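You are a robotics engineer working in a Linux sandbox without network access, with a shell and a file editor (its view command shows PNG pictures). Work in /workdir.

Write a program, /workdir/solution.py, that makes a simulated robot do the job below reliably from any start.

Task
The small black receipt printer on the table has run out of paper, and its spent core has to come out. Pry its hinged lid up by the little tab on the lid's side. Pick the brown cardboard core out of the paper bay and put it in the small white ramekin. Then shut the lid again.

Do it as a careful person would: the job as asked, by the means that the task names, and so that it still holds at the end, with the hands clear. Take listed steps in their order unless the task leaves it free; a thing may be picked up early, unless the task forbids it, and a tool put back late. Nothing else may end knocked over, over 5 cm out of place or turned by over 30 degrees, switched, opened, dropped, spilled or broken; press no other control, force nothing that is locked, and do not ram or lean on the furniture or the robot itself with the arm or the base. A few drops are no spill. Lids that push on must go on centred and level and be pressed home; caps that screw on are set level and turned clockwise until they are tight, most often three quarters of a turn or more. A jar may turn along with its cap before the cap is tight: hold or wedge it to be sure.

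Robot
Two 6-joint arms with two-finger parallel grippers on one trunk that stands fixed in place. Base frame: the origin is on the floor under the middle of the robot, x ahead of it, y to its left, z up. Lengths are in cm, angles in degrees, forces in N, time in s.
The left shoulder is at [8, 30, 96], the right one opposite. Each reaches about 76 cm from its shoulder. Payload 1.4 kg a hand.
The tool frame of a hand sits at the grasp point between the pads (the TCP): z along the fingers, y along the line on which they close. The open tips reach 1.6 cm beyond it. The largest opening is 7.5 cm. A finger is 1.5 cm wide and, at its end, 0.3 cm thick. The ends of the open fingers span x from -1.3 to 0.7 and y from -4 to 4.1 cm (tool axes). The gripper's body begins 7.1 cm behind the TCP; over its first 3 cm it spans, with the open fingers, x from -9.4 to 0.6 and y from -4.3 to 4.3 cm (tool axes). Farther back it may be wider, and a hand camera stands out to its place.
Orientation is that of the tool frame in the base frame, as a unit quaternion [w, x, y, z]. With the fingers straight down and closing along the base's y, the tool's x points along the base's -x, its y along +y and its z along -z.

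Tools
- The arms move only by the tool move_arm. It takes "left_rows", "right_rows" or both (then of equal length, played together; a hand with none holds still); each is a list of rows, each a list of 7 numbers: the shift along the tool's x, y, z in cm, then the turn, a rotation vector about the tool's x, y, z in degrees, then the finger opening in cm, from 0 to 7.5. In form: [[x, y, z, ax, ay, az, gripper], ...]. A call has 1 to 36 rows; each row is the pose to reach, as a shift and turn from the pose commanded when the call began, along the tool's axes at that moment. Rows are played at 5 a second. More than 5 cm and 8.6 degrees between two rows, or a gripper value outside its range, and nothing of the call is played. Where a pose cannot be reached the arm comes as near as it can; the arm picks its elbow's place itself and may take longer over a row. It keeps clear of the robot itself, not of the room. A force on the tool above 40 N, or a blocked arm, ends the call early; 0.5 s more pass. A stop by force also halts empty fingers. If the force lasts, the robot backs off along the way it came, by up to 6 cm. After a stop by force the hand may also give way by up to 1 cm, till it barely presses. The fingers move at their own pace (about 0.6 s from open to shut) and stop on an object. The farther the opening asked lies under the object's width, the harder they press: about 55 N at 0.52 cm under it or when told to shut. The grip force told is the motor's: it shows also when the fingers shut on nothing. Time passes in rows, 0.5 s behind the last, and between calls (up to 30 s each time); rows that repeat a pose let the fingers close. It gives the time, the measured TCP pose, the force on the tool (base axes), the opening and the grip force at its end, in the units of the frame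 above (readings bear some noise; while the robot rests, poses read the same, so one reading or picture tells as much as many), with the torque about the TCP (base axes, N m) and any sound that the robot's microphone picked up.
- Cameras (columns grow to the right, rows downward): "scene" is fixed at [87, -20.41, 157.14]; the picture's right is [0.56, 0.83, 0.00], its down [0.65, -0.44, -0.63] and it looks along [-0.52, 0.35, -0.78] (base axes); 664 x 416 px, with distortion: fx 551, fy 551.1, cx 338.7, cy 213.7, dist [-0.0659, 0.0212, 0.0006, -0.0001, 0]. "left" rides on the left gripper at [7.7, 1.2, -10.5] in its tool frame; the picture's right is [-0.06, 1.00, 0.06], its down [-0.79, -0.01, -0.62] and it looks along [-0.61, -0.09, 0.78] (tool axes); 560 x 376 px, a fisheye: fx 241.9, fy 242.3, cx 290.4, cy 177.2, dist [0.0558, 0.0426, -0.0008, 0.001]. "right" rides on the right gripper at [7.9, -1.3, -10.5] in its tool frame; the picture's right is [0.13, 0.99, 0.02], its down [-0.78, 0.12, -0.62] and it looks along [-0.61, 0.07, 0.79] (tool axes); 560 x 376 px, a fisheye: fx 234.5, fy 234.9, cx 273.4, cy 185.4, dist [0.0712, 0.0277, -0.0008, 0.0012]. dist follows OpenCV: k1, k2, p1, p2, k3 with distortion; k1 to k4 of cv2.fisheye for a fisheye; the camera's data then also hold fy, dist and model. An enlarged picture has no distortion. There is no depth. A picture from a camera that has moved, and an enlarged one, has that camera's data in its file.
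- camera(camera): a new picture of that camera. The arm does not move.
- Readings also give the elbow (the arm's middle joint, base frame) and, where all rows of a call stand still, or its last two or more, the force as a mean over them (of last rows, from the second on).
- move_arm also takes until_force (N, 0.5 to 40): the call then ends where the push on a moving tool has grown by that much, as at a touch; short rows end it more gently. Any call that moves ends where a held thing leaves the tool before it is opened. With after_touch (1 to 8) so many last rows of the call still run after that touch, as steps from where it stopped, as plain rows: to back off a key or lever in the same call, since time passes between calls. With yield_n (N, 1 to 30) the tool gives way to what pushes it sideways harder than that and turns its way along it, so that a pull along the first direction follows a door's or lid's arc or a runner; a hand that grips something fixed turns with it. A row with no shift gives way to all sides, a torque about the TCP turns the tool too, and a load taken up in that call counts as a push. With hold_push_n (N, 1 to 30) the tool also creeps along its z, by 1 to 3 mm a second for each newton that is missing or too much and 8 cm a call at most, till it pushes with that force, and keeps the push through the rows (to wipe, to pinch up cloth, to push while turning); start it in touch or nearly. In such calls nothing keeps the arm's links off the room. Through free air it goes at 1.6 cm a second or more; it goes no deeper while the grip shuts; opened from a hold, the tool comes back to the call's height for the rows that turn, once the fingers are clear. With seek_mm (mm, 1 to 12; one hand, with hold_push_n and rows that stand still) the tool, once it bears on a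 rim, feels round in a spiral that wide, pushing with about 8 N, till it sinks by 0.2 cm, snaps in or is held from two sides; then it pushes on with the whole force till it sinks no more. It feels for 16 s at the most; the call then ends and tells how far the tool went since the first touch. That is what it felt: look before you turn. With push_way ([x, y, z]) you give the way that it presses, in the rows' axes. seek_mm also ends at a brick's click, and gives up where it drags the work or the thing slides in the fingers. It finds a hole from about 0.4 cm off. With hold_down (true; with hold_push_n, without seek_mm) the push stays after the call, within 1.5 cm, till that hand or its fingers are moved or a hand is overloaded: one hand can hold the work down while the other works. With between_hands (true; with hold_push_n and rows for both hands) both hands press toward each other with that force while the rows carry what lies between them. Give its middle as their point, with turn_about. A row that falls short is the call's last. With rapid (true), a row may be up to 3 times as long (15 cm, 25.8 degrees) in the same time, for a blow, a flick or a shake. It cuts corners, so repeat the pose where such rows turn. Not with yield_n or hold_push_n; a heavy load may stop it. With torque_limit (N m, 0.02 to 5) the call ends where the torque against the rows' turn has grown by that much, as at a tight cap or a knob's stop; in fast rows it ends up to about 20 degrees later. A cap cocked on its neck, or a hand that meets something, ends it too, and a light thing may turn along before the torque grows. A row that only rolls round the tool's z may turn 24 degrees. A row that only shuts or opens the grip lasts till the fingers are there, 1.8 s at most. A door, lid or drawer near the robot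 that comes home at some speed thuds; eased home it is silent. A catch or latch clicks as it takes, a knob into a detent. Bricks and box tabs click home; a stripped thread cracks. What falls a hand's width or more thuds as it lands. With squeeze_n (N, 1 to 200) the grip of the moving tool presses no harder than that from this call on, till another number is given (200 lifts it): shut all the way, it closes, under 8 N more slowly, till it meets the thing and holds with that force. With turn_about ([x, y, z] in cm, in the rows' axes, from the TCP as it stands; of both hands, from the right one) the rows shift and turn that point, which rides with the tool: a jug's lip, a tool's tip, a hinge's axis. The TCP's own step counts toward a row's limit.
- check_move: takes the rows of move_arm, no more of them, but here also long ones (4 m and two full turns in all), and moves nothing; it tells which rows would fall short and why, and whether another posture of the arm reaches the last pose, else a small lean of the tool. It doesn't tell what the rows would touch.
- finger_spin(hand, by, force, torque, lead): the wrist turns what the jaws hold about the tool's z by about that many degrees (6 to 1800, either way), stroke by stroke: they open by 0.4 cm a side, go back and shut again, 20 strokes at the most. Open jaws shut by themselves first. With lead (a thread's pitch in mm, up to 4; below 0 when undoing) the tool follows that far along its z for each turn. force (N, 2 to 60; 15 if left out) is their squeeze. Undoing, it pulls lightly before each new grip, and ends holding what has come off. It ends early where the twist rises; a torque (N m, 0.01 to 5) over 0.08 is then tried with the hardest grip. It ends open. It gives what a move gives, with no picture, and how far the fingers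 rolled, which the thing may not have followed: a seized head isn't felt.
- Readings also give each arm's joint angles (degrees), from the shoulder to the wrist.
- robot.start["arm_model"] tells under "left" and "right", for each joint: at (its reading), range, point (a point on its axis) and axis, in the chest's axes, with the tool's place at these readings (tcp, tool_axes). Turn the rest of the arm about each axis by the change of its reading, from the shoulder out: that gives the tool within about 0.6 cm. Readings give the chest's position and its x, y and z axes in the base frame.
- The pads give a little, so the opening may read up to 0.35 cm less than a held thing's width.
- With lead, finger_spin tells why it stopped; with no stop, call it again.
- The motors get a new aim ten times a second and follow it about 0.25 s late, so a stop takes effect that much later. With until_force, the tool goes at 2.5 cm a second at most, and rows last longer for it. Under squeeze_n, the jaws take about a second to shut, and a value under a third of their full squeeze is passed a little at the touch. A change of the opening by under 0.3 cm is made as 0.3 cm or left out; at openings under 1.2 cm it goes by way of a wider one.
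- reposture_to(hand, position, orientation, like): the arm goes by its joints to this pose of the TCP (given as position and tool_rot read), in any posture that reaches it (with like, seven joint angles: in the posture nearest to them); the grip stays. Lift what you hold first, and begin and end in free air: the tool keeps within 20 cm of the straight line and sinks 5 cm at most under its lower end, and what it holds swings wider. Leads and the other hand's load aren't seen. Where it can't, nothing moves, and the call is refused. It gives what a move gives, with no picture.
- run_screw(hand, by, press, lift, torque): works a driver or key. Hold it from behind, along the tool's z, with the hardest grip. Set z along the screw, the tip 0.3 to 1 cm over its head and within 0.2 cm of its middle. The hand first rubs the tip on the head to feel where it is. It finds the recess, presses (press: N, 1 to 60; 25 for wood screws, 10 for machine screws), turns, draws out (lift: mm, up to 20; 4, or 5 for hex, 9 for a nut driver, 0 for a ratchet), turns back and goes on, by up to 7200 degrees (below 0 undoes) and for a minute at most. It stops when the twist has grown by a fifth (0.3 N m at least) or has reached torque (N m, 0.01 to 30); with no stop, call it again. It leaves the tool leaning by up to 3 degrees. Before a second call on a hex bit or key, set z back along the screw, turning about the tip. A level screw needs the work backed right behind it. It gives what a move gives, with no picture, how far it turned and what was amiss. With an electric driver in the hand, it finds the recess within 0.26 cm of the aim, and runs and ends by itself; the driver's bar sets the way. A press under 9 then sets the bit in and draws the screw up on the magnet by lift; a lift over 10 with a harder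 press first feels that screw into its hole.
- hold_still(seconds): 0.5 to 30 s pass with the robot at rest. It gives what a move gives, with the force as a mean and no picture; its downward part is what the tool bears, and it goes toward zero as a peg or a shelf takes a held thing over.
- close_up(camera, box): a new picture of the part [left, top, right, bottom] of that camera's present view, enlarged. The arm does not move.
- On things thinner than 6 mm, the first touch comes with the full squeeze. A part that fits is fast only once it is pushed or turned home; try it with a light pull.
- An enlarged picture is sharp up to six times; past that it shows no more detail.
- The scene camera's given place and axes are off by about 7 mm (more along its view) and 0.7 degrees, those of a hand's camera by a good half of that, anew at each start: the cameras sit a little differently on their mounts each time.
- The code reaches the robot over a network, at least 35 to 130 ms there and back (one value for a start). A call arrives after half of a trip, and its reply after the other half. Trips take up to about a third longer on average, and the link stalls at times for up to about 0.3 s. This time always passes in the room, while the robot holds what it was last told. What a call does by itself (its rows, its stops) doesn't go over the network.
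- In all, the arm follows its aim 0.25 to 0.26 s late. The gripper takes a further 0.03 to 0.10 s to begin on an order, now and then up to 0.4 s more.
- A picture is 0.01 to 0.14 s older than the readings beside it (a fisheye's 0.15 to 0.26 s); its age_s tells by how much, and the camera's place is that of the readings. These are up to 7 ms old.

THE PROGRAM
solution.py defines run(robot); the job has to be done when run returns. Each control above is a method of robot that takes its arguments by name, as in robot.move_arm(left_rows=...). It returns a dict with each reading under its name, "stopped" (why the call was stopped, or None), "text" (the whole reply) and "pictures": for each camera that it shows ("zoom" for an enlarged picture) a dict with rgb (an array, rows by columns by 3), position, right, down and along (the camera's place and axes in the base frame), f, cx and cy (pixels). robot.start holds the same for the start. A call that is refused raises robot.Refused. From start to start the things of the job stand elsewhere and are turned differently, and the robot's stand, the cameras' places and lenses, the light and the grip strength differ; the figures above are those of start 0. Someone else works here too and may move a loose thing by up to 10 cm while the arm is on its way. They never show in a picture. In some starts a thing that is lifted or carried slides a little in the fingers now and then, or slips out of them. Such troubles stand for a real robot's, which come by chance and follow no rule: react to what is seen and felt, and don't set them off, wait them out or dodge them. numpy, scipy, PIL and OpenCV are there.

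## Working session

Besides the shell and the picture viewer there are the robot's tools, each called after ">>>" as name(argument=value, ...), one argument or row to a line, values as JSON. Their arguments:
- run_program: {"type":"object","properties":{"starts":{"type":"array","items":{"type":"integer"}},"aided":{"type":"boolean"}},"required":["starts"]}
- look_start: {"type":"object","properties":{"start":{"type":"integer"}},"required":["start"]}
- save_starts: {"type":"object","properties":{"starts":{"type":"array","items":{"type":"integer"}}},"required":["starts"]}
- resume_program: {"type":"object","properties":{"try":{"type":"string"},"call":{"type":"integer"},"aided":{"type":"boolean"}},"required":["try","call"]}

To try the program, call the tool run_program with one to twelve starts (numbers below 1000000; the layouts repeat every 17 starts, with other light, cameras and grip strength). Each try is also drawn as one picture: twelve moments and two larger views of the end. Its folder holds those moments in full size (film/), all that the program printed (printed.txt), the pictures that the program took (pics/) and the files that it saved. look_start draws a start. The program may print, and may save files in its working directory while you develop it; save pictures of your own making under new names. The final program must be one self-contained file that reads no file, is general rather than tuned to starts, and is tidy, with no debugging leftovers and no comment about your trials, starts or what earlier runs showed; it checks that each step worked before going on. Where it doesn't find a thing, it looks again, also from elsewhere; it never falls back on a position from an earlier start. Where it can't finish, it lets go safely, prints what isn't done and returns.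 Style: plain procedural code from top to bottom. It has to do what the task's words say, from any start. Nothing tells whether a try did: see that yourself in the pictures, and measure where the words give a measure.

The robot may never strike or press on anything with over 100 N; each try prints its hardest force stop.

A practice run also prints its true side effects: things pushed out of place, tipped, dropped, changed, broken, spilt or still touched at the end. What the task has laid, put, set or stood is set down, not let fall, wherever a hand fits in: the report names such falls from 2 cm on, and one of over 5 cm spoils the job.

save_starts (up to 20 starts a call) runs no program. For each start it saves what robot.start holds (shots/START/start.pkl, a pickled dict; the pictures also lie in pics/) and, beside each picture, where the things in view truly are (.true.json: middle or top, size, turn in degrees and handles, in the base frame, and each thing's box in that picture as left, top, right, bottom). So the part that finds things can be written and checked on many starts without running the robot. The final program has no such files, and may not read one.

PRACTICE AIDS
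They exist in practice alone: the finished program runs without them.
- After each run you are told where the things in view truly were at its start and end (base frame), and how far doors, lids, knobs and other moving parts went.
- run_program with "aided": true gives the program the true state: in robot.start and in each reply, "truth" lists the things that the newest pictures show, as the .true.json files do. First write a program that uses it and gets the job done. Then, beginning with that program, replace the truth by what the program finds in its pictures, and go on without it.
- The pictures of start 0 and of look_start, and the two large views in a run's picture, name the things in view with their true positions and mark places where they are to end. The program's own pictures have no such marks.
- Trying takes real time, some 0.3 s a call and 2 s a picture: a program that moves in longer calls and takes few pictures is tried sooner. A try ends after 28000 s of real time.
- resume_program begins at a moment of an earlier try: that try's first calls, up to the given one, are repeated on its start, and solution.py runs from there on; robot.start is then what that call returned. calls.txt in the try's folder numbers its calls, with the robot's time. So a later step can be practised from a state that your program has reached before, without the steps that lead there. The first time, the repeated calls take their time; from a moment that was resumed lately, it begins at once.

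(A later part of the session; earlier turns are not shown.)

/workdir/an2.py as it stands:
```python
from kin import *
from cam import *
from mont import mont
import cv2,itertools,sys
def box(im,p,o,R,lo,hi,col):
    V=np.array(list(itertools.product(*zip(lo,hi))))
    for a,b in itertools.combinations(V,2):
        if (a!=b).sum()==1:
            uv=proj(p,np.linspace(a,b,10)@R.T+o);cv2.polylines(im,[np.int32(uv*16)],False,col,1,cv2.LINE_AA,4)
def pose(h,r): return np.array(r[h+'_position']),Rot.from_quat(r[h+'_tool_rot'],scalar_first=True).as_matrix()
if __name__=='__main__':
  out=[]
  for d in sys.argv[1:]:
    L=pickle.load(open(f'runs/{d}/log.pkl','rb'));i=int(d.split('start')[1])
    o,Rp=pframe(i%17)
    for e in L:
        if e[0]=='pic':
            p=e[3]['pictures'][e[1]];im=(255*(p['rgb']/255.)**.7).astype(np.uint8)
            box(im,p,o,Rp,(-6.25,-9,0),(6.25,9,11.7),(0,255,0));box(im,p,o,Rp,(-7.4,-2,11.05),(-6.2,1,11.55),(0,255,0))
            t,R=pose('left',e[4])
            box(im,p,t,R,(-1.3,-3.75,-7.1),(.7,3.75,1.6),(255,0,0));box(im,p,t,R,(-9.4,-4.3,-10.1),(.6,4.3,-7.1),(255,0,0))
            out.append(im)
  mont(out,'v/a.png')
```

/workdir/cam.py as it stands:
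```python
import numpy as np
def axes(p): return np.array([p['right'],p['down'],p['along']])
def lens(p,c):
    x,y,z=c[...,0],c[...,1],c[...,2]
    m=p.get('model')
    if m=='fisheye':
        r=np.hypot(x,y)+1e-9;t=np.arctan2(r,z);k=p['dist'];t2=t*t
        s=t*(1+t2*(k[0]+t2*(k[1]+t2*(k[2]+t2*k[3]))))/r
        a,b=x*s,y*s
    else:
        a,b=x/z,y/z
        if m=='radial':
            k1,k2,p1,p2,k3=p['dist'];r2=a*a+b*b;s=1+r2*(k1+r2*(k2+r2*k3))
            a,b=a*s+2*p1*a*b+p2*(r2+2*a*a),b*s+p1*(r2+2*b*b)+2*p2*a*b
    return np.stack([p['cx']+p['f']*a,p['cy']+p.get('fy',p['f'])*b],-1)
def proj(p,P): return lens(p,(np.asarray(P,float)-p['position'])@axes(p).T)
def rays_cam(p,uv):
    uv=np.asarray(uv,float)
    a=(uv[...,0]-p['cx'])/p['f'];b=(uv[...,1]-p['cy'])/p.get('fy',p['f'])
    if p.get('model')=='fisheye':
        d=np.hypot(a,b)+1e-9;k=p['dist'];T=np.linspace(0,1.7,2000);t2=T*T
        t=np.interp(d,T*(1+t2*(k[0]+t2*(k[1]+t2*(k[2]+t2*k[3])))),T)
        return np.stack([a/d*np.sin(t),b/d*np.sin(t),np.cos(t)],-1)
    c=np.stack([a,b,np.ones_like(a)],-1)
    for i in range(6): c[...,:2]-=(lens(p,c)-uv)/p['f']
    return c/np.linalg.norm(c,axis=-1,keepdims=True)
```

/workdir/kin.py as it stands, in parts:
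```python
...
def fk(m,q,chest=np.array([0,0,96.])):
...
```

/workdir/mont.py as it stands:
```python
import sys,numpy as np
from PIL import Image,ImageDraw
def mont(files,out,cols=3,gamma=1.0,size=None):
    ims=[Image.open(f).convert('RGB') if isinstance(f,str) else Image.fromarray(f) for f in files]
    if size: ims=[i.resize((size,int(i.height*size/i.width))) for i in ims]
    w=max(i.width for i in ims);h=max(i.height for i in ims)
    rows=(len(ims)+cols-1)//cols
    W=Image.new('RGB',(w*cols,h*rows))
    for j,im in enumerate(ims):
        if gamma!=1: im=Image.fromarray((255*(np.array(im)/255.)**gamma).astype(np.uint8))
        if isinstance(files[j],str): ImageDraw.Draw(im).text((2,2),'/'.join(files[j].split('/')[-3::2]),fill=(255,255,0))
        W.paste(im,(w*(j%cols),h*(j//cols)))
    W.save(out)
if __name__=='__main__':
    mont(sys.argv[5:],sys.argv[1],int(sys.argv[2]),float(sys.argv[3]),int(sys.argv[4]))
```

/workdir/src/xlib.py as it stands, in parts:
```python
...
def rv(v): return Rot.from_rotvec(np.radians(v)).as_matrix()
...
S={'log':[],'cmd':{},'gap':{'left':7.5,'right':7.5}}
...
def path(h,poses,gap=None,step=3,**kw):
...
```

>>> run_program(
  starts=[28,3,31],
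)

```text
start 28: the program ran to its end; ended at 73 s after 60 calls; force stops 0; side effects: none; picture: runs/006_start28/film.png
truly, at the start (base frame, cm): receipt printer lid middle [64.1, 1.3, 86.5], turned to -0.0 degrees (shut 0.0, open 95.0); ramekin middle [48.2, 8.0, 77.5], turned -53.0 degrees; napkin middle [25.5, 11.9, 75.6], its own corners [[23.3, 23.2, 75.6], [15.1, 16.2, 75.6], [27.7, 1.0, 75.6], [36.0, 8.1, 75.6]], 100% lying open; receipt printer feed button middle [54.9, -7.0, 82.5], slid to -0.0 (shut 0.0, open 0.2); napkin middle [66.7, 43.8, 75.6], its own corners [[64.5, 55.1, 75.6], [56.3, 48.1, 75.6], [68.9, 32.9, 75.6], [77.2, 40.0, 75.6]], 100% lying open; receipt printer middle [61.8, -0.8, 81.4], turned -49.0 degrees; fork middle [67.7, 45.2, 75.8], turned -136.0 degrees; table lantern middle [77.5, 19.9, 82.2], turned -138.0 degrees
truly, at the end (base frame, cm): receipt printer lid middle [64.1, 1.3, 86.5], turned to -0.0 degrees (shut 0.0, open 95.0); ramekin middle [48.2, 8.0, 77.5], turned -53.0 degrees; receipt printer feed button middle [54.9, -7.0, 82.5], slid to -0.0 (shut 0.0, open 0.2); napkin middle [25.5, 11.9, 75.6], its own corners [[23.3, 23.2, 75.6], [15.1, 16.2, 75.6], [27.7, 1.0, 75.6], [36.0, 8.1, 75.6]], 100% lying open; receipt printer middle [61.8, -0.8, 81.4], turned -49.0 degrees; napkin middle [66.7, 43.8, 75.6], its own corners [[64.5, 55.1, 75.6], [56.3, 48.1, 75.6], [68.9, 32.9, 75.6], [77.2, 40.0, 75.6]], 100% lying open; fork middle [67.7, 45.2, 75.8], turned -136.0 degrees; table lantern middle [77.5, 19.9, 82.2], turned -138.0 degrees
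truly, parts that move: receipt printer lid turns from 0 (shut) to 95 (open) degrees: -0 at the start, -0 to -0 on the way, -0 at the end; receipt printer feed button slides from 0 (shut) to 2 (open) mm: -0 at the start, -0 to -0 on the way, -0 at the end

start 3: the program ran to its end; ended at 70 s after 60 calls; force stops 0; side effects: none; picture: runs/006_start3/film.png
truly, at the start (base frame, cm): receipt printer lid middle [59.0, -14.0, 85.1], turned to -0.0 degrees (shut 0.0, open 95.0); ramekin middle [60.3, 8.8, 76.3], turned -178.0 degrees; receipt printer plug middle [54.9, -30.4, 76.3], turned 136.0 degrees; receipt printer cord middle [57.0, -24.3, 75.8]; fork middle [57.0, -31.0, 74.4], turned -42.0 degrees; napkin middle [58.1, -31.5, 74.1], its own corners [[47.1, -34.9, 74.1], [55.1, -42.3, 74.1], [68.7, -28.0, 74.1], [60.8, -20.6, 74.1]], 100% lying open; receipt printer middle [56.6, -11.9, 80.0], turned -132.0 degrees; receipt printer feed button middle [49.7, -5.7, 81.1], slid to -0.0 (shut 0.0, open 0.2); napkin middle [65.1, 25.6, 74.1], its own corners [[76.1, 29.1, 74.1], [68.2, 36.4, 74.1], [54.5, 22.1, 74.1], [62.5, 14.8, 74.1]], 100% lying open; table lantern middle [79.0, -25.2, 80.8], turned 138.0 degrees
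truly, at the end (base frame, cm): receipt printer lid middle [59.0, -14.0, 85.1], turned to -0.0 degrees (shut 0.0, open 95.0); ramekin middle [60.3, 8.8, 76.3], turned -178.0 degrees; receipt printer plug middle [54.9, -30.4, 76.3], turned 136.0 degrees; receipt printer cord middle [57.0, -24.3, 75.8]; fork middle [57.0, -31.0, 74.4], turned -42.0 degrees; napkin middle [58.1, -31.5, 74.1], its own corners [[47.1, -34.9, 74.1], [55.1, -42.3, 74.1], [68.7, -28.0, 74.1], [60.8, -20.6, 74.1]], 100% lying open; receipt printer feed button middle [49.7, -5.7, 81.1], slid to -0.0 (shut 0.0, open 0.2); receipt printer middle [56.6, -11.9, 80.0], turned -132.0 degrees; napkin middle [65.1, 25.6, 74.1], its own corners [[76.1, 29.1, 74.1], [68.2, 36.4, 74.1], [54.5, 22.1, 74.1], [62.5, 14.8, 74.1]], 100% lying open; table lantern middle [79.0, -25.2, 80.8], turned 138.0 degrees
truly, parts that move: receipt printer lid turns from 0 (shut) to 95 (open) degrees: -0 at the start, -0 to -0 on the way, -0 at the end; receipt printer feed button slides from 0 (shut) to 2 (open) mm: -0 at the start, -0 to -0 on the way, -0 at the end

start 31: the program ran to its end; ended at 72 s after 60 calls; force stops 0; side effects: none; picture: runs/006_start31/film.png
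truly, at the start (base frame, cm): receipt printer lid middle [60.1, -5.7, 86.2], turned to -0.0 degrees (shut 0.0, open 95.0); spent roll core middle [60.0, -5.7, 80.2], turned -179.0 degrees; ramekin middle [51.4, 10.2, 77.3], turned 145.0 degrees; napkin middle [37.5, 27.4, 75.3], its own corners [[43.1, 37.4, 75.3], [32.3, 37.3, 75.3], [32.2, 17.6, 75.3], [43.0, 17.6, 75.3]], 100% lying open; receipt printer feed button middle [47.7, -6.0, 82.2], slid to -0.0 (shut 0.0, open 0.2); receipt printer middle [57.0, -5.8, 81.1], turned -89.0 degrees; receipt printer plug middle [68.4, -20.5, 77.4], turned 179.0 degrees; receipt printer cord middle [65.8, -14.6, 77.0]; fork middle [70.3, -19.5, 75.5], turned 1.0 degrees; napkin middle [71.5, -19.1, 75.3], its own corners [[65.9, -29.1, 75.3], [76.7, -29.0, 75.3], [76.8, -9.3, 75.3], [66.0, -9.3, 75.2]], 100% lying open
truly, at the end (base frame, cm): receipt printer lid middle [60.1, -5.7, 86.2], turned to -0.0 degrees (shut 0.0, open 95.0); ramekin middle [51.4, 10.2, 77.3], turned 145.0 degrees; napkin middle [37.5, 27.4, 75.3], its own corners [[43.1, 37.4, 75.3], [32.3, 37.3, 75.3], [32.2, 17.6, 75.3], [43.0, 17.6, 75.3]], 100% lying open; receipt printer feed button middle [47.7, -6.0, 82.2], slid to -0.0 (shut 0.0, open 0.2); receipt printer middle [57.0, -5.8, 81.1], turned -89.0 degrees; receipt printer plug middle [68.4, -20.5, 77.4], turned 179.0 degrees; receipt printer cord middle [65.8, -14.6, 77.0]; fork middle [70.3, -19.5, 75.5], turned 1.0 degrees; napkin middle [71.5, -19.1, 75.3], its own corners [[65.9, -29.1, 75.3], [76.7, -29.0, 75.3], [76.8, -9.3, 75.3], [66.0, -9.3, 75.2]], 100% lying open
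truly, parts that move: receipt printer lid turns from 0 (shut) to 95 (open) degrees: -0 at the start, -0 to -0 on the way, -0 at the end; receipt printer feed button slides from 0 (shut) to 2 (open) mm: -0 at the start, -0 to -0 on the way, -0 at the end
```

```bash
cd /workdir; ls runs; python3 mont.py v/a.png 4 0.8 500 runs/*6_start28/pics/*_left.png
```

```text
002_start11
002_start14
002_start7
004_start31
005_start28
005_start31
006_start28
006_start3
006_start31
```

View /workdir/v/a.png

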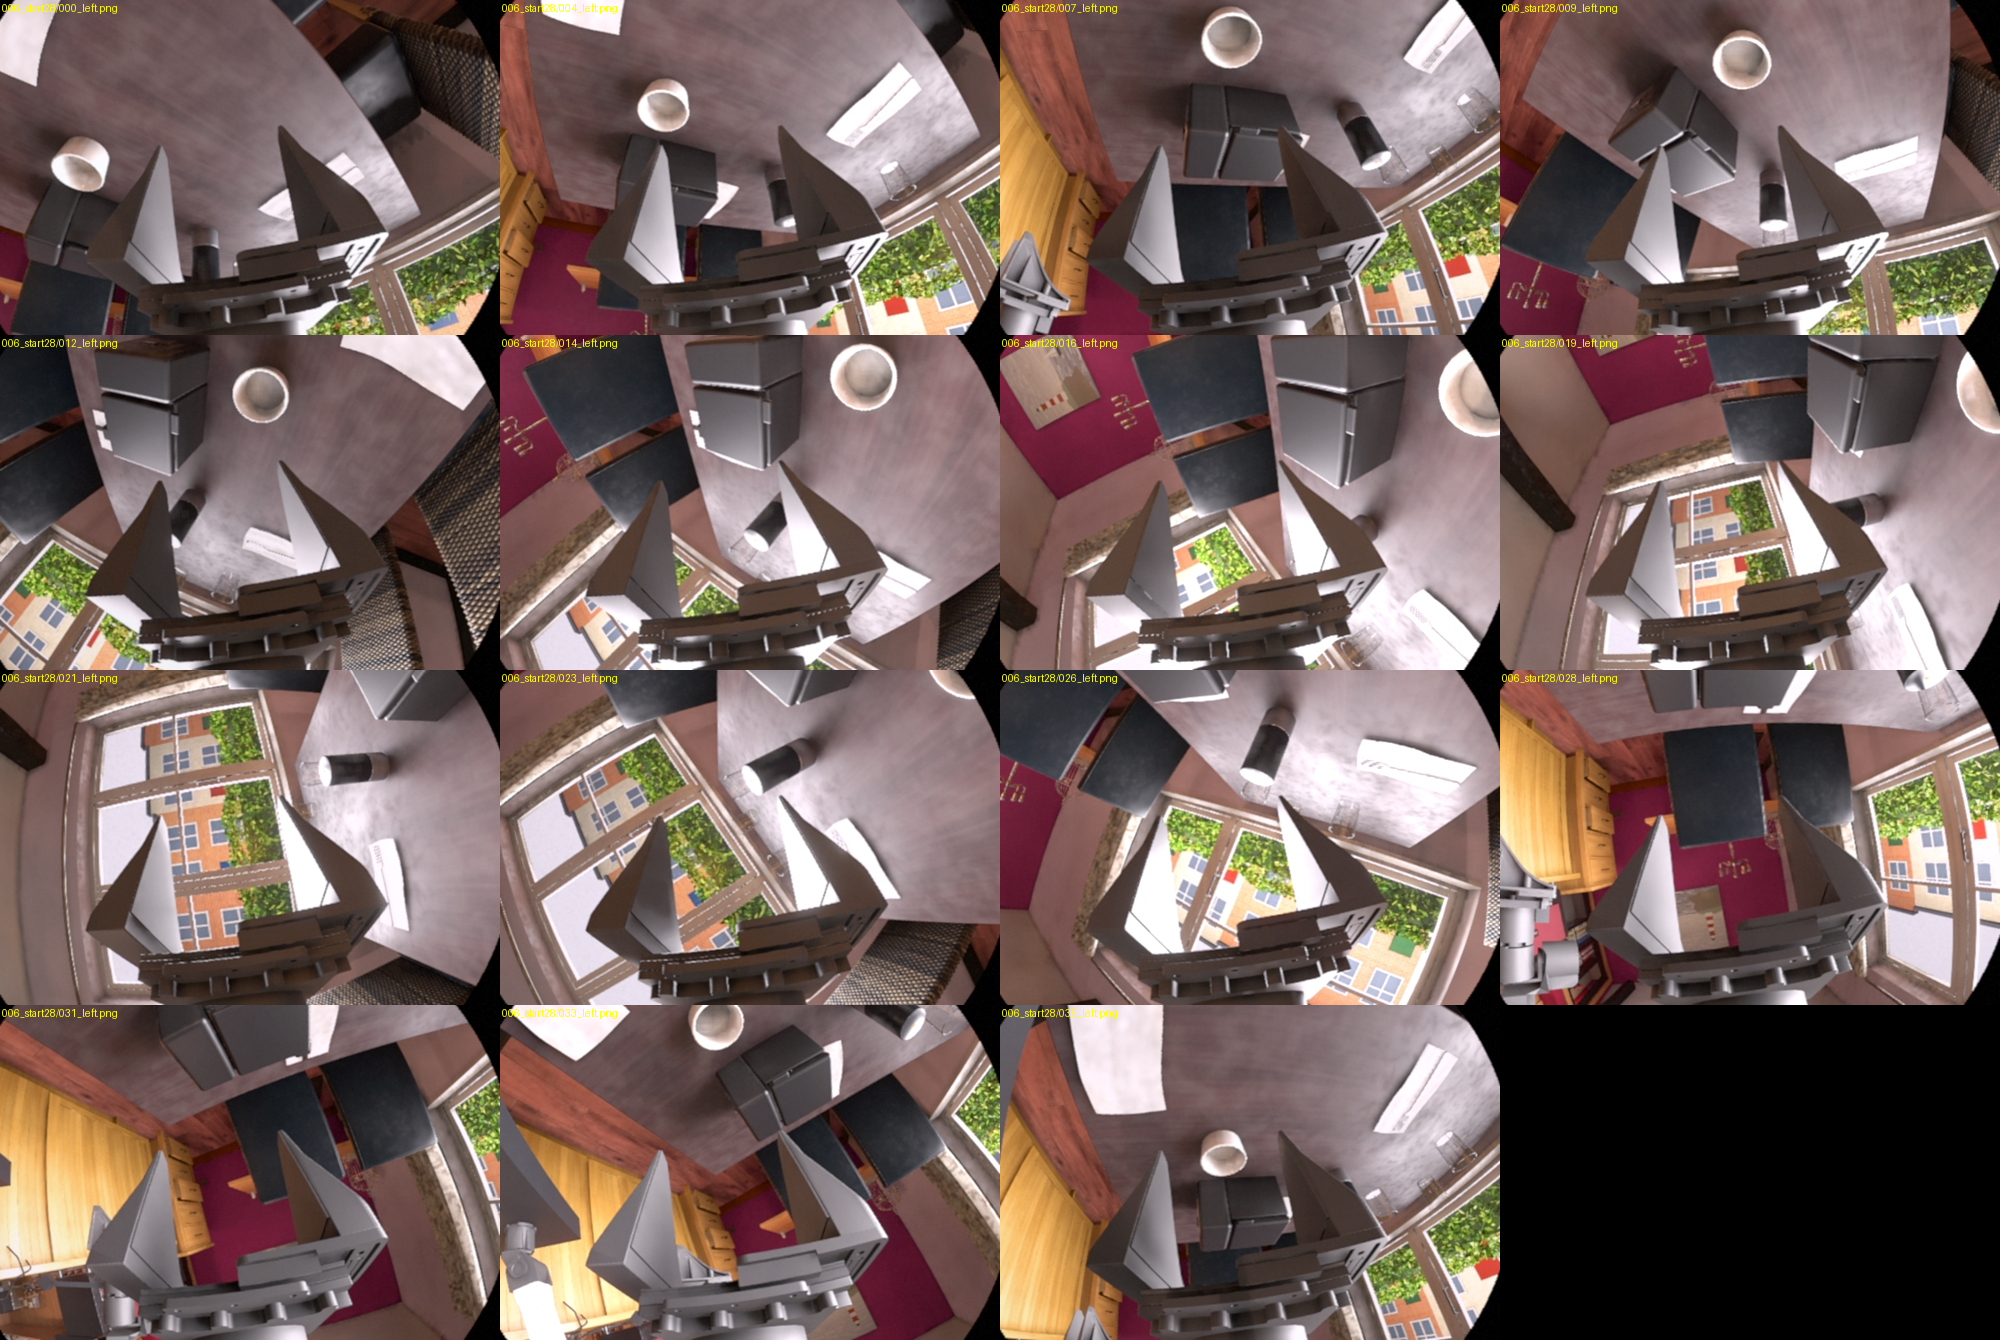

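```bash
cd /workdir && cat > an3.py <<'E'
from an2 import *
from scipy.optimize import least_squares
import time
np.set_printoptions(precision=2,suppress=True,linewidth=200)
def load(d,h):
    L=pickle.load(open(f'runs/{d}/log.pkl','rb'));s=L[0][1]
    V=[dict(pic=s['pictures'][h],r=s)]+[dict(pic=e[3]['pictures'][h],r=e[4],rr=e[3]) for e in L if e[0]=='pic' and e[1]==h]
    for v in V:
        v['q']=np.array(v['r'][h+'_joint angles']);v['pose']=pose(h,v['r'])
    return s,V
def feats(V):
    sift=cv2.SIFT_create(1500,contrastThreshold=0.012)
    G=[cv2.cvtColor(v['pic']['rgb'],cv2.COLOR_RGB2GRAY) for v in V]
    for v,g in zip(V,G):
        g=cv2.createCLAHE(2.0,(6,4)).apply(g)
        k,d=cv2.SIFT_create(1500,3,0.02,10,1.6,cv2.CV_32F,True).detectAndCompute(g,None)
        v['uv']=np.array([x.pt for x in k]);v['d']=np.sqrt(d/d.sum(1,keepdims=True));v['ray']=rays_cam(v['pic'],v['uv']);v['sz']=np.array([x.size for x in k])
def match(V):
    M=[]
    for i,j in itertools.combinations(range(len(V)),2):
        a,b=V[i],V[j];S=a['d']@b['d'].T
        k=S.argmax(1);top=np.partition(S,-2,1)[:,-2:]
        ok=(S.argmax(0)[k]==np.arange(len(k)))&((1-top[:,1])<0.6*(1-top[:,0]))
        ok&=(np.linalg.norm(a['uv']-b['uv'][k],axis=1)>6)&(a['sz']<10)
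        for n in np.nonzero(ok)[0]: M.append((i,j,*a['ray'][n],*b['ray'][k[n]],n,k[n]))
    return np.array(M)
def epi(C,Rs,M):
    i,j=M[:,0].astype(int),M[:,1].astype(int)
    a=np.einsum('nij,nj->ni',Rs[i],M[:,2:5]);b=np.einsum('nij,nj->ni',Rs[j],M[:,5:8])
    t=C[j]-C[i];t/=np.linalg.norm(t,axis=1,keepdims=True)
    na,nb=np.cross(t,a),np.cross(t,b)
    return 240*(na*b).sum(1)/np.sqrt((na**2).sum(1)+(nb**2).sum(1)+1e-6)
def cams(m,V,dq,mount):
    C=[];Rs=[];T=[]
    for v,d in zip(V,dq):
        p0,R0,_,_=fk(m,v['q']);p1,R1,_,_=fk(m,v['q']+d)
        D=R1@R0.T
        C.append(p1+D@(v['pic']['position']-p0)+R1@mount[:3]);Rs.append(D@axes(v['pic']).T@rv(mount[3:]));T.append(np.r_[p1-p0,np.degrees(Rot.from_matrix(D).as_rotvec())])
    return np.array(C),np.array(Rs),np.array(T)
if __name__=='__main__':
 for d in sys.argv[1:]:
  for h in ('left','right'):
    s,V=load(d,h);m=s['arm_model'][h]
    print(d,h,V[1]['rr'].keys(), 'fk err',np.abs([fk(m,v['q'])[0]-v['pose'][0] for v in V]).max(0),'cam in tool',np.ptp([v['pose'][1].T@(v['pic']['position']-v['pose'][0]) for v in V],axis=0))
    t=time.time();feats(V);M=match(V);n=len(V)
    x=np.zeros(13)
    for sc in (10,3,1,.5):
        f=lambda x:np.r_[epi(*cams(m,V,[x[:7]]*n,x[7:])[:2],M),x/np.r_[[5]*7,[.3]*6]*.4]
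        x=least_squares(f,x,loss='cauchy',f_scale=sc).x
    e=f(x)[:len(M)];print(len(M),'inl',(abs(e)<1).mean(),(abs(e)<3).mean(),np.median(abs(e)),x,time.time()-t)
    y=np.r_[x,np.zeros(7*n)]
    for sc in (2,.5):
        g=lambda y:np.r_[epi(*cams(m,V,y[:7]+y[13:].reshape(n,7),y[7:13])[:2],M),y/np.r_[[5]*7,[.3]*6,[.5]*(7*n)]*.4]
        y=least_squares(g,y,loss='cauchy',f_scale=sc,max_nfev=25).x
    e=g(y)[:len(M)];print('free',(abs(e)<1).mean(),(abs(e)<3).mean(),np.median(abs(e)),y[:13])
    if d==sys.argv[1]: print(np.c_[y[13:].reshape(n,7),cams(m,V,y[:7]+y[13:].reshape(n,7),y[7:13])[2],[v['q'] for v in V]])
E
python3 an3.py 006_start28 006_start3 006_start31
```

```text
006_start28 left dict_keys(['stopped', 'text', 'taken', 'pictures']) fk err [0.05 0.05 0.05] cam in tool [0.05 0.09 0.05]
5613 inl 0.4186709424550151 0.6616782469267771 1.4282282678231548 [  0.01   0.49  -0.     2.17  -7.99  -1.84  80.26 -10.45  12.68   0.28  -8.38 -53.51  59.34] 20.391404628753662
free 0.6474256190985213 0.7022982362373063 0.328160393244429 [  0.    -0.65  -0.     4.17  -7.37  -2.51  71.39  -9.46  11.19   0.57  -8.54 -47.26  52.9 ]
[[ -0.03   0.73  -0.    -0.26   0.1    0.27  -0.19   3.89  -4.83  -1.61  -4.12  -1.93  71.13   0.3   26.     0.    90.9   63.    90.4   -0.3 ]
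 [  0.09  -0.86  -0.     2.12  -0.7   -0.08   0.12   2.49  -5.84  -1.23 -10.34   1.57  70.69  15.4   28.9    0.    67.1   79.1   90.     0.3 ]
 [ -0.63   1.24   0.     0.03  -0.18  -0.38  -0.05   2.15  -6.36  -1.23 -15.21   7.96  69.9   29.9   43.8    0.    38.    87.7   90.     0.5 ]
 [ -0.21   1.33   0.    -0.63  -0.1   -0.5   -0.09   5.4   -4.78  -0.6  -14.64   6.65  69.68  26.1   41.1    0.    44.5   85.1   89.6   40.4 ]
 [ -0.01   0.13  -0.     0.35  -1.11  -0.13  -0.15   5.99  -0.59   0.82 -25.6   11.44  65.27  19.8   22.9    0.    76.3   61.7   86.5   80.  ]
 [  0.02  -0.43  -0.     0.12  -0.33  -0.11   0.29   4.61  -0.9    3.07 -36.82  31.    51.25  15.4   25.4    0.    80.    38.3   71.7   66.5 ]
 [ -0.     0.08   0.    -0.32  -0.11   0.02   0.01   2.5    0.22   4.23 -43.67  47.31  25.2   12.8   25.9    0.    97.3   -3.6   56.9   71.8 ]
 [ -0.16   0.8    0.    -1.37  -0.01  -0.09  -0.04   0.57   1.78   4.88 -54.05  42.79   1.65   6.4   21.4    0.   128.3  -53.8   56.6   86.3 ]
 [ -0.28  -0.25  -0.    -1.02   0.65  -0.09  -0.19  -0.49   2.72   5.25 -71.01  10.46   0.79  17.    -0.3    0.   138.7  -43.9   96.7   90.3 ]
 [  0.18  -0.68   0.    -0.31   0.56  -0.03  -0.06   1.93   1.04   4.87 -63.86   9.41  30.98  14.5   12.9    0.   112.    -5.1   93.9   82.3 ]
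 [  0.15  -0.23  -0.     0.23   0.27   0.01   0.18   3.35  -2.76   3.46 -53.61   8.28  46.97  15.5   22.7    0.    83.    29.    93.9   44.3 ]
 [ -0.8    1.27   0.     0.35  -0.18  -0.05  -0.08   0.73  -5.43   0.45 -38.47  29.85  52.53  28.7   44.7    0.    33.7   61.8   83.1   -8.2 ]
 [ -1.28   2.07   0.    -0.21  -0.07   0.02  -0.48  -0.26  -4.98  -0.9  -24.27  29.75  60.39  29.1   50.3    0.    18.8   82.8   77.9  -32.3 ]
 [  0.44  -0.88   0.     1.84  -0.03   0.51   0.57  -2.66  -5.54  -1.46 -24.06  13.31  66.16  34.8   18.7    0.    71.    70.8   91.3  -35.5 ]
 [  0.45  -0.14  -0.     0.19   0.56   0.1    0.2    0.41  -6.33  -1.25  -9.77   1.41  70.53  22.2   11.1    0.    96.8   67.7   90.9  -13.2 ]]
006_start28 right dict_keys(['stopped', 'text', 'taken', 'pictures']) fk err [0.04 0.04 0.06] cam in tool [0.1  0.1  0.08]
5676 inl 0.5734672304439746 0.6992600422832981 0.7260730111641047 [ 0.01  2.07 -0.   -0.64  1.75  2.34  4.38  0.09 -0.49 -0.52  0.18  0.   -0.49] 12.27612853050232
free 0.6652572233967583 0.7209302325581395 0.335527510321199 [-0.    0.4  -0.   -0.42  2.52  2.82  3.62 -0.19  0.01 -0.29  0.23 -0.09 -0.04]
[[ -0.06   0.62  -0.    -0.98  -0.18  -0.16   0.34  -0.35  -0.5    0.11  -2.7    1.93  -3.99  -0.3   26.8    0.    93.3   59.7   89.3   -0.3 ]
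 [ -0.29  -0.07  -0.    -0.45   0.04   0.01   0.11  -0.53  -0.89   0.26  -2.93   1.19  -4.24  15.4   27.8    0.    68.8   77.8   90.1    0.6 ]
 [ -0.3   -0.08  -0.    -0.17  -0.13   0.15  -0.07  -0.32  -1.13   0.    -2.95   0.67  -4.36  29.8   43.4    0.    38.6   85.9   89.9    0.2 ]
 [  0.05  -0.15  -0.    -0.24   0.34   0.15  -0.16  -0.45  -0.93  -0.03  -3.26   1.06  -3.79  26.2   41.     0.    44.8   85.    89.3   40.6 ]
 [  0.38  -0.53   0.     0.3    0.19   0.11   0.16  -0.51  -0.73  -0.31  -2.42   1.85  -4.12  20.1   22.8    0.    76.7   61.4   86.8   80.2 ]
 [  0.33   0.13  -0.     0.04  -0.19   0.14   0.11  -0.08  -0.41  -0.85  -1.29   3.31  -4.29  15.8   25.2    0.    80.1   38.    72.    66.8 ]
 [  0.42   0.52  -0.    -0.11  -0.31   0.12   0.01   0.4   -0.07  -1.15   0.1    4.64  -3.69  13.    25.6    0.    97.5   -3.6   57.2   71.9 ]
 [  0.4   -0.39   0.     0.28   0.3   -0.22   0.07   0.45  -0.14  -0.65   2.19   4.96  -2.58   6.6   21.6    0.   128.6  -54.2   56.4   86.4 ]
 [  0.3   -0.11  -0.     0.28  -0.17  -0.16   0.01   0.26  -0.51  -0.85   2.55   2.87  -2.74  17.    -0.5    0.   138.7  -43.2   96.9   90.5 ]
 [  0.51  -0.48   0.     0.39   0.13  -0.01   0.15  -0.25  -0.41  -0.69   1.17   2.58  -3.82  14.4   12.5    0.   112.1   -5.1   93.9   82.1 ]
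 [ -0.19   0.19   0.    -0.07  -0.21  -0.31  -0.05  -0.15  -0.79  -0.7    0.12   2.21  -4.49  15.4   22.5    0.    83.1   28.8   93.7   44.4 ]
 [ -0.39   1.02  -0.    -2.22   1.24  -0.12  -0.37  -0.21  -1.16  -0.56  -1.42   2.5   -4.61  28.5   45.4    0.    32.4   61.9   83.    -8.4 ]
 [ -0.62   0.13  -0.     0.41   0.04   0.06  -0.08  -0.39  -1.54  -0.83  -2.71   2.79  -5.02  28.9   50.1    0.    18.9   83.2   77.6  -32.5 ]
 [ -0.29   0.34   0.    -1.04   0.29   0.12  -0.15  -0.22  -1.16   0.13  -2.45   0.63  -4.53  34.8   18.7    0.    69.6   71.8   91.5  -35.  ]
 [ -0.17  -0.41   0.     0.32  -0.43   0.07  -0.06  -0.59  -0.95   0.21  -3.17   0.68  -3.9   22.4   10.8    0.    97.    67.8   90.9  -13.5 ]]
006_start3 left dict_keys(['stopped', 'text', 'taken', 'pictures']) fk err [0.05 0.04 0.07] cam in tool [0.07 0.04 0.06]
3827 inl 0.5466422785471649 0.626861771622681 0.7337959223985354 [ -0.01   0.5   -0.     0.13  -0.32   2.37 -36.21  -1.82  -6.53  -0.53   2.69  21.24 -27.36] 21.118099212646484
free 0.5518683041546903 0.6352234125947217 0.6884041587813672 [ -0.01   0.03   0.     1.22   1.24   1.69 -31.27  -1.37  -5.46  -0.1    1.94  19.13 -24.02]
006_start3 right dict_keys(['stopped', 'text', 'taken', 'pictures']) fk err [0.04 0.04 0.08] cam in tool [0.05 0.06 0.06]
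4392 inl 0.49453551912568305 0.6816939890710383 1.0346298779021053 [-0.01  1.94  0.   -0.37  3.01 -1.93  1.01 -0.26  0.16  0.65 -0.35  0.12 -0.02] 12.420237302780151
free 0.610655737704918 0.6930783242258652 0.4911266843979205 [ 0.    1.24  0.   -1.53  3.87 -1.75  0.56 -0.32  0.38  0.55 -0.18  0.04 -0.  ]
006_start31 left dict_keys(['stopped', 'text', 'taken', 'pictures']) fk err [0.05 0.05 0.06] cam in tool [0.06 0.08 0.08]
5334 inl 0.6023622047244095 0.678477690288714 0.5867714561303075 [-0.03  0.33 -0.    0.3  -1.56  1.39 -5.49 -0.02 -0.21  0.5  -0.23  0.05 -0.16] 16.18998694419861
free 0.6205474315710536 0.6822272215973003 0.38229314377812224 [ 0.01  1.86 -0.   -0.73 -2.14  1.04 -4.5  -0.01  0.15  0.55 -0.2  -0.03  0.05]
006_start31 right dict_keys(['stopped', 'text', 'taken', 'pictures']) fk err [0.04 0.05 0.06] cam in tool [0.04 0.04 0.07]
5373 inl 0.5970593709287176 0.6808114647310627 0.6085076722039536 [ 0.   -0.22  0.    0.79 -2.83  3.52  0.09  1.01 -0.24 -0.67 -0.45 -0.17  0.47] 17.612637281417847
free 0.6346547552577704 0.690675600223339 0.35165688273338686 [ 0.    1.1  -0.   -0.47 -2.55  3.51  0.09  0.8  -0.48 -0.51 -0.64 -0.03 -0.  ]
```

```bash
cd /workdir && cat > an4.py <<'E'
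from an3 import *
import os
def gn(f,x,sig,scales,x0=None):
    x0=np.zeros_like(x) if x0 is None else x0
    for sc in scales:
        e=f(x);J=np.array([(f(x+1e-4*np.eye(len(x))[k])-e)/1e-4 for k in range(len(x))]).T
        w=1/(1+(e/sc)**2)**2/max(sc,.6)**2
        H=J.T@(J*w[:,None])+np.diag(1/sig**2)
        x=x-np.linalg.solve(H,J.T@(w*e)+(x-x0)/sig**2)
    return x,np.sqrt(np.diag(np.linalg.inv(H)))
def torque(m,q):
    p,R,P,A=fk(m,q)
    ms=[(1,(P[1]+P[3])/2,1.3),(3,(P[3]+P[4])/2,0.9),(4,(P[4]+P[5])/2,.45),(5,P[6],.35),(6,p+R@[-4.4,0,-10],.7)]
    return np.array([sum(A[j]@np.cross((c-P[j])/100,[0,0,-9.81*w]) for k,c,w in ms if k>=j) for j in range(7)])
def cached(d,h):
    fn=f'v/c_{d}_{h}.pkl'
    if not os.path.exists(fn):
        s,V=load(d,h);feats(V);M=match(V)
        for v in V: del v['d']
        pickle.dump((s,V,M),open(fn,'wb'))
    return pickle.load(open(fn,'rb'))
if __name__=='__main__':
 for d in sys.argv[1:]:
  for h in ('left','right'):
    s,V,M=cached(d,h);m=s['arm_model'][h];n=len(V)
    Q=np.array([v['q'] for v in V]);T=np.array([torque(m,q) for q in Q]);D=np.sign(np.diff(Q,axis=0,prepend=Q[:1]))
    if d==sys.argv[1] and h=='left': print(T)
    one=np.ones((n,7));Qc=np.radians(Q-Q.mean(0))
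    print(d,h)
    for name,B,sg in (('const',[one],[3]),('grav',[one,T],[3,.3]),('gravsign',[one,T,np.tanh(T/.05)],[3,.3,.3]),('dir',[one,D],[3,.3]),('gain',[one,Qc],[3,1]),('sin',[one,np.sin(Qc),np.cos(Qc)-1],[3,1,1]),('all',[one,T,np.tanh(T/.05),D,Qc],[3,.3,.3,.3,1])):
        k=len(B);B=np.array(B)
        f=lambda x:epi(*cams(m,V,(B*x[6:].reshape(k,1,7)).sum(0),x[:6])[:2],M)
        x,sd=gn(f,np.zeros(6+7*k),np.r_[[.25]*6,np.repeat(sg,7)],(20,8,4,2,1,1,1))
        e=f(x);print('  %9s'%name,'inl .5: %.3f 1: %.3f 3: %.3f'%((abs(e)<.5).mean(),(abs(e)<1).mean(),(abs(e)<3).mean()),x[:6],*x[6:].reshape(k,7)[:,[0,1,3,4,5,6]])
E
python3 an4.py 006_start28 006_start3 006_start31
```

```text
[[ 0.    8.25  0.    4.79  0.09 -0.    0.  ]
 [ 0.    8.81  0.    5.    0.21 -0.   -0.  ]
 [ 0.   10.3   0.    4.83  0.36 -0.   -0.  ]
 [ 0.   10.11  0.    4.91  0.33  0.   -0.  ]
 [ 0.    8.46  0.    5.38  0.57  0.03 -0.  ]
 [ 0.    9.15  0.    5.77  0.94  0.15 -0.  ]
 [ 0.    9.27  0.    5.82  1.27  0.16 -0.  ]
 [ 0.    7.65  0.    4.76  1.41  0.03 -0.  ]
 [ 0.    5.43  0.    5.47  1.5  -0.01 -0.  ]
 [ 0.    7.61  0.    5.85  1.35 -0.02 -0.  ]
 [ 0.    9.    0.    5.95  1.13 -0.03 -0.  ]
 [ 0.   10.94  0.    5.39  1.03  0.05 -0.  ]
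 [ 0.   10.82  0.    4.75  0.78  0.11 -0.  ]
 [ 0.    7.8   0.    5.26  0.58 -0.01 -0.  ]
 [ 0.    6.54  0.    5.01  0.2  -0.01 -0.  ]]
006_start28 left
      const inl .5: 0.201 1: 0.369 3: 0.637 [ 0.2   0.17 -0.15 -0.02 -0.16 -0.14] [-0.   -3.46 -0.38 -2.75 -1.43 -0.17]
       grav inl .5: 0.263 1: 0.458 3: 0.678 [ 0.13  0.11 -0.06  0.02 -0.04 -0.03] [-0.   -6.15  4.41 -2.45 -1.68 -0.67] [ 0.    0.2  -0.67  0.83  0.44 -0.  ]
   gravsign inl .5: 0.271 1: 0.459 3: 0.680 [ 0.14  0.11 -0.01 -0.01 -0.02 -0.03] [ 0.   -6.22  4.67 -2.51 -1.66 -0.64] [ 0.    0.2  -0.69  0.83 -0.41 -0.  ] [ 0.   -0.06  0.05 -0.04  0.19 -0.01]
        dir inl .5: 0.257 1: 0.435 3: 0.661 [ 0.12  0.22  0.   -0.33 -0.09 -0.13] [ 0.   -1.92 -0.54 -3.15 -1.76 -0.07] [-0.24 -0.03 -0.14  0.15 -0.13 -0.  ]
       gain inl .5: 0.286 1: 0.454 3: 0.683 [-0.16  0.12 -0.12 -0.3   0.03 -0.03] [-0.   -4.32  1.41 -2.29 -1.8  -0.63] [-1.11  0.44 -1.01 -0.71 -0.11 -0.22]
        sin inl .5: 0.318 1: 0.488 3: 0.683 [-0.    0.11  0.14 -0.34  0.04 -0.02] [ 0.   -4.61  2.17 -2.88 -1.57 -0.46] [-0.77  0.71 -0.57 -0.38 -0.49 -0.2 ] [ 0.34 -0.88 -1.16  0.38  4.13  0.33]
        all inl .5: 0.346 1: 0.516 3: 0.689 [-0.08  0.18  0.11 -0.42  0.05 -0.04] [ 0.   -0.54  1.7  -3.86 -2.01 -0.45] [ 0.   -0.35  0.18  0.48 -0.1  -0.  ] [ 0.   -0.01  0.02 -0.08  0.24 -0.02] [-0.17 -0.1  -0.01  0.05 -0.07 -0.06] [-0.52  3.02 -0.8  -0.25  0.01  0.02]
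006_start28 right
      const inl .5: 0.395 1: 0.573 3: 0.700 [ 0.17 -0.36 -0.45  0.12 -0.28 -0.09] [-0.    2.31 -0.08  0.97  2.33  3.92]
       grav inl .5: 0.402 1: 0.579 3: 0.703 [ 0.1  -0.29 -0.39  0.1  -0.31 -0.13] [-0.    0.13  1.63  1.16  2.26  3.89] [ 0.    0.07 -0.09  0.11  0.61  0.  ]
   gravsign inl .5: 0.400 1: 0.581 3: 0.703 [ 0.05 -0.3  -0.3   0.12 -0.31 -0.12] [0.   0.05 1.75 1.03 2.29 3.9 ] [ 0.    0.08 -0.11  0.15  0.12  0.  ] [0.   0.   0.02 0.12 0.11 0.  ]
        dir inl .5: 0.473 1: 0.600 3: 0.705 [ 0.08 -0.38 -0.55  0.03 -0.25 -0.05] [-0.    2.03 -0.82  1.98  2.29  3.87] [-0.15 -0.01 -0.    0.05 -0.04 -0.01]
       gain inl .5: 0.435 1: 0.583 3: 0.702 [-0.05 -0.27 -0.49 -0.08 -0.34 -0.15] [-0.    0.85  0.85  1.85  2.28  3.89] [-0.36  0.01 -0.53 -0.28  0.15 -0.23]
        sin inl .5: 0.439 1: 0.592 3: 0.706 [ 0.08 -0.27 -0.31 -0.08 -0.28 -0.12] [0.   0.69 0.86 1.52 2.51 3.98] [-0.3   0.38  0.03  0.03 -0.3  -0.26] [-2.46  0.99 -0.93  0.38  2.86  0.12]
        all inl .5: 0.503 1: 0.612 3: 0.707 [-0.03 -0.34 -0.22  0.01 -0.33 -0.11] [0.   2.19 0.62 1.26 2.24 3.84] [ 0.   -0.14 -0.03  0.69  0.42 -0.  ] [ 0.    0.02  0.01  0.14  0.26 -0.  ] [-0.1   0.01  0.06  0.05 -0.03 -0.01] [ 0.11  1.45  0.11  0.35  0.4  -0.1 ]
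006_start3 left
      const inl .5: 0.379 1: 0.527 3: 0.627 [ 0.    0.29 -0.29  0.11  0.23  0.08] [ 0.    1.21  0.67 -1.35  2.43 -1.4 ]
       grav inl .5: 0.418 1: 0.539 3: 0.626 [-0.08  0.27 -0.11  0.27  0.22  0.09] [ 0.    1.95  0.95 -1.73  2.46 -1.51] [ 0.   -0.04 -0.11  0.4   0.36 -0.  ]
   gravsign inl .5: 0.416 1: 0.539 3: 0.627 [-0.08  0.26 -0.08  0.27  0.23  0.1 ] [ 0.    1.85  1.12 -1.9   2.46 -1.48] [ 0.   -0.04 -0.11  0.4   0.   -0.  ] [ 0.    0.02  0.01  0.06  0.07 -0.03]
        dir inl .5: 0.429 1: 0.545 3: 0.625 [-0.01  0.34 -0.36 -0.06  0.24  0.09] [ 0.    1.64  0.71 -1.72  2.29 -1.39] [-0.12 -0.04 -0.02  0.06 -0.03  0.02]
       gain inl .5: 0.413 1: 0.538 3: 0.626 [-0.2   0.24 -0.24  0.11  0.25  0.1 ] [ 0.    1.72  0.38 -1.11  2.39 -1.55] [-0.34 -0.76 -0.65 -0.43  0.04 -0.05]
        sin inl .5: 0.416 1: 0.537 3: 0.626 [-0.12  0.28 -0.15  0.12  0.22  0.08] [-0.    2.11  0.54 -1.78  2.49 -1.47] [-0.27 -0.88 -0.55 -0.34 -0.18 -0.07] [-1.5   0.52 -0.42 -0.07  0.89  0.07]
        all inl .5: 0.475 1: 0.558 3: 0.628 [-0.28  0.33 -0.22  0.04  0.22  0.08] [ 0.    2.33  0.12 -1.69  2.25 -1.54] [ 0.   -0.03  0.06  0.25  0.13  0.  ] [0.   0.02 0.   0.03 0.14 0.  ] [-0.14 -0.06 -0.02 -0.   -0.03 -0.02] [-0.26 -0.12 -0.39 -0.2  -0.07  0.04]
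006_start3 right
      const inl .5: 0.306 1: 0.493 3: 0.682 [-0.26  0.13  0.61 -0.31  0.09  0.04] [ 0.    2.06 -0.41  2.8  -1.9   0.94]
       grav inl .5: 0.323 1: 0.503 3: 0.684 [-0.29  0.17  0.68 -0.3   0.08  0.03] [ 0.    0.42  0.89  2.93 -1.96  0.81] [ 0.    0.05 -0.1   0.25 -0.18 -0.  ]
   gravsign inl .5: 0.322 1: 0.502 3: 0.684 [-0.27  0.17  0.65 -0.31  0.09  0.04] [ 0.    0.42  0.77  2.91 -1.96  0.79] [ 0.    0.05 -0.1   0.25  0.11 -0.  ] [ 0.    0.    0.01  0.12 -0.09 -0.02]
        dir inl .5: 0.365 1: 0.520 3: 0.683 [-0.26  0.11  0.47 -0.46  0.13  0.1 ] [-0.    2.15 -0.98  3.28 -1.96  0.89] [-0.14 -0.02 -0.02  0.   -0.05 -0.02]
       gain inl .5: 0.346 1: 0.509 3: 0.685 [-0.4   0.17  0.57 -0.44  0.07  0.02] [ 0.    1.07  0.68  2.93 -1.88  0.89] [-0.09 -0.36 -0.64 -0.32  0.21 -0.17]
        sin inl .5: 0.346 1: 0.511 3: 0.686 [-0.3   0.17  0.6  -0.46  0.09  0.03] [ 0.    1.68  0.06  3.07 -1.91  1.  ] [-0.04 -0.18 -0.27 -0.14  0.25 -0.18] [-0.35  1.04 -0.7   0.31 -0.36  0.16]
        all inl .5: 0.405 1: 0.548 3: 0.683 [-0.37  0.2   0.59 -0.35  0.16  0.11] [ 0.   -0.11 -0.24  3.08 -1.88  0.92] [ 0.    0.17 -0.06  0.63  0.18 -0.  ] [ 0.   -0.   -0.    0.03 -0.11 -0.  ] [-0.16 -0.11 -0.02  0.01 -0.03 -0.03] [-0.07 -0.53  0.33  0.34 -0.41  0.05]
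006_start31 left
      const inl .5: 0.461 1: 0.600 3: 0.679 [-0.03 -0.19  0.39 -0.21 -0.06  0.03] [ 0.    0.37  0.19 -1.45  1.34 -5.28]
       grav inl .5: 0.481 1: 0.605 3: 0.678 [-0.09 -0.21  0.53 -0.17 -0.04  0.04] [ 0.   -0.29  0.74 -1.53  1.33 -5.34] [ 0.    0.03 -0.03  0.2   0.39 -0.  ]
   gravsign inl .5: 0.489 1: 0.605 3: 0.679 [-0.11 -0.2   0.58 -0.16 -0.04  0.04] [-0.   -0.34  0.77 -1.5   1.36 -5.32] [ 0.    0.03 -0.03  0.2  -0.24 -0.  ] [ 0.   -0.    0.01 -0.04  0.11 -0.03]
        dir inl .5: 0.516 1: 0.616 3: 0.679 [-0.06 -0.2   0.33 -0.23 -0.06  0.06] [-0.    0.3   0.08 -1.26  1.26 -5.24] [-0.11  0.02 -0.02 -0.01 -0.06  0.  ]
       gain inl .5: 0.484 1: 0.608 3: 0.679 [-0.14 -0.2   0.43 -0.26 -0.01  0.07] [-0.    0.27  0.51 -1.42  1.3  -5.33] [-0.25 -0.33 -0.44 -0.24 -0.   -0.06]
        sin inl .5: 0.504 1: 0.611 3: 0.679 [-0.12 -0.19  0.43 -0.29 -0.05  0.05] [-0.    0.5   0.31 -1.39  1.49 -5.22] [-0.34 -0.43 -0.51 -0.29 -0.24 -0.15] [-1.93  0.59 -0.09 -0.01  1.77  0.31]
        all inl .5: 0.550 1: 0.623 3: 0.679 [-0.14 -0.17  0.6  -0.16 -0.08  0.04] [-0.   -0.53  0.38 -1.17  1.38 -5.22] [ 0.    0.08 -0.01  0.08  0.35  0.  ] [ 0.   -0.01  0.   -0.03  0.12  0.01] [-0.12 -0.03 -0.03 -0.03 -0.05 -0.  ] [ 0.19 -0.44 -0.17 -0.19  0.12 -0.06]
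006_start31 right
      const inl .5: 0.449 1: 0.589 3: 0.679 [ 0.75 -0.37 -0.72 -0.35  0.08  0.2 ] [ 0.   -0.67 -0.17 -1.62  3.62  0.43]
       grav inl .5: 0.464 1: 0.610 3: 0.682 [ 0.7  -0.36 -0.55 -0.33  0.08  0.19] [ 0.   -1.05  0.57 -1.76  3.41  0.27] [ 0.    0.04 -0.03  0.28  0.38 -0.  ]
   gravsign inl .5: 0.464 1: 0.610 3: 0.682 [ 0.71 -0.36 -0.54 -0.33  0.08  0.19] [ 0.   -1.04  0.6  -1.78  3.42  0.28] [ 0.    0.04 -0.03  0.27  0.44 -0.  ] [ 0.   -0.01  0.01 -0.03 -0.   -0.02]
        dir inl .5: 0.512 1: 0.621 3: 0.682 [ 0.82 -0.36 -0.77 -0.62  0.08  0.2 ] [-0.    0.33 -0.51 -1.4   3.34  0.41] [-0.12  0.01 -0.03  0.01 -0.01 -0.01]
       gain inl .5: 0.478 1: 0.612 3: 0.681 [ 0.63 -0.35 -0.7  -0.57  0.06  0.18] [-0.   -0.06  0.01 -1.65  3.41  0.23] [-0.69 -0.27 -0.45 -0.25  0.1  -0.05]
        sin inl .5: 0.497 1: 0.618 3: 0.682 [ 0.68 -0.35 -0.69 -0.6   0.09  0.22] [-0.    0.26 -0.03 -1.44  3.46  0.27] [-0.59 -0.02 -0.35 -0.31 -0.15 -0.2 ] [-2.41  0.42  0.04  0.01  1.52  0.16]
        all inl .5: 0.559 1: 0.628 3: 0.683 [ 0.76 -0.36 -0.59 -0.57  0.11  0.22] [ 0.   -0.75 -0.1  -1.53  3.31  0.33] [0.   0.08 0.03 0.22 0.37 0.  ] [ 0.   -0.01 -0.   -0.03  0.15  0.01] [-0.12 -0.04 -0.01  0.01 -0.02 -0.04] [ 0.01 -0.15  0.01 -0.02  0.14 -0.04]
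```

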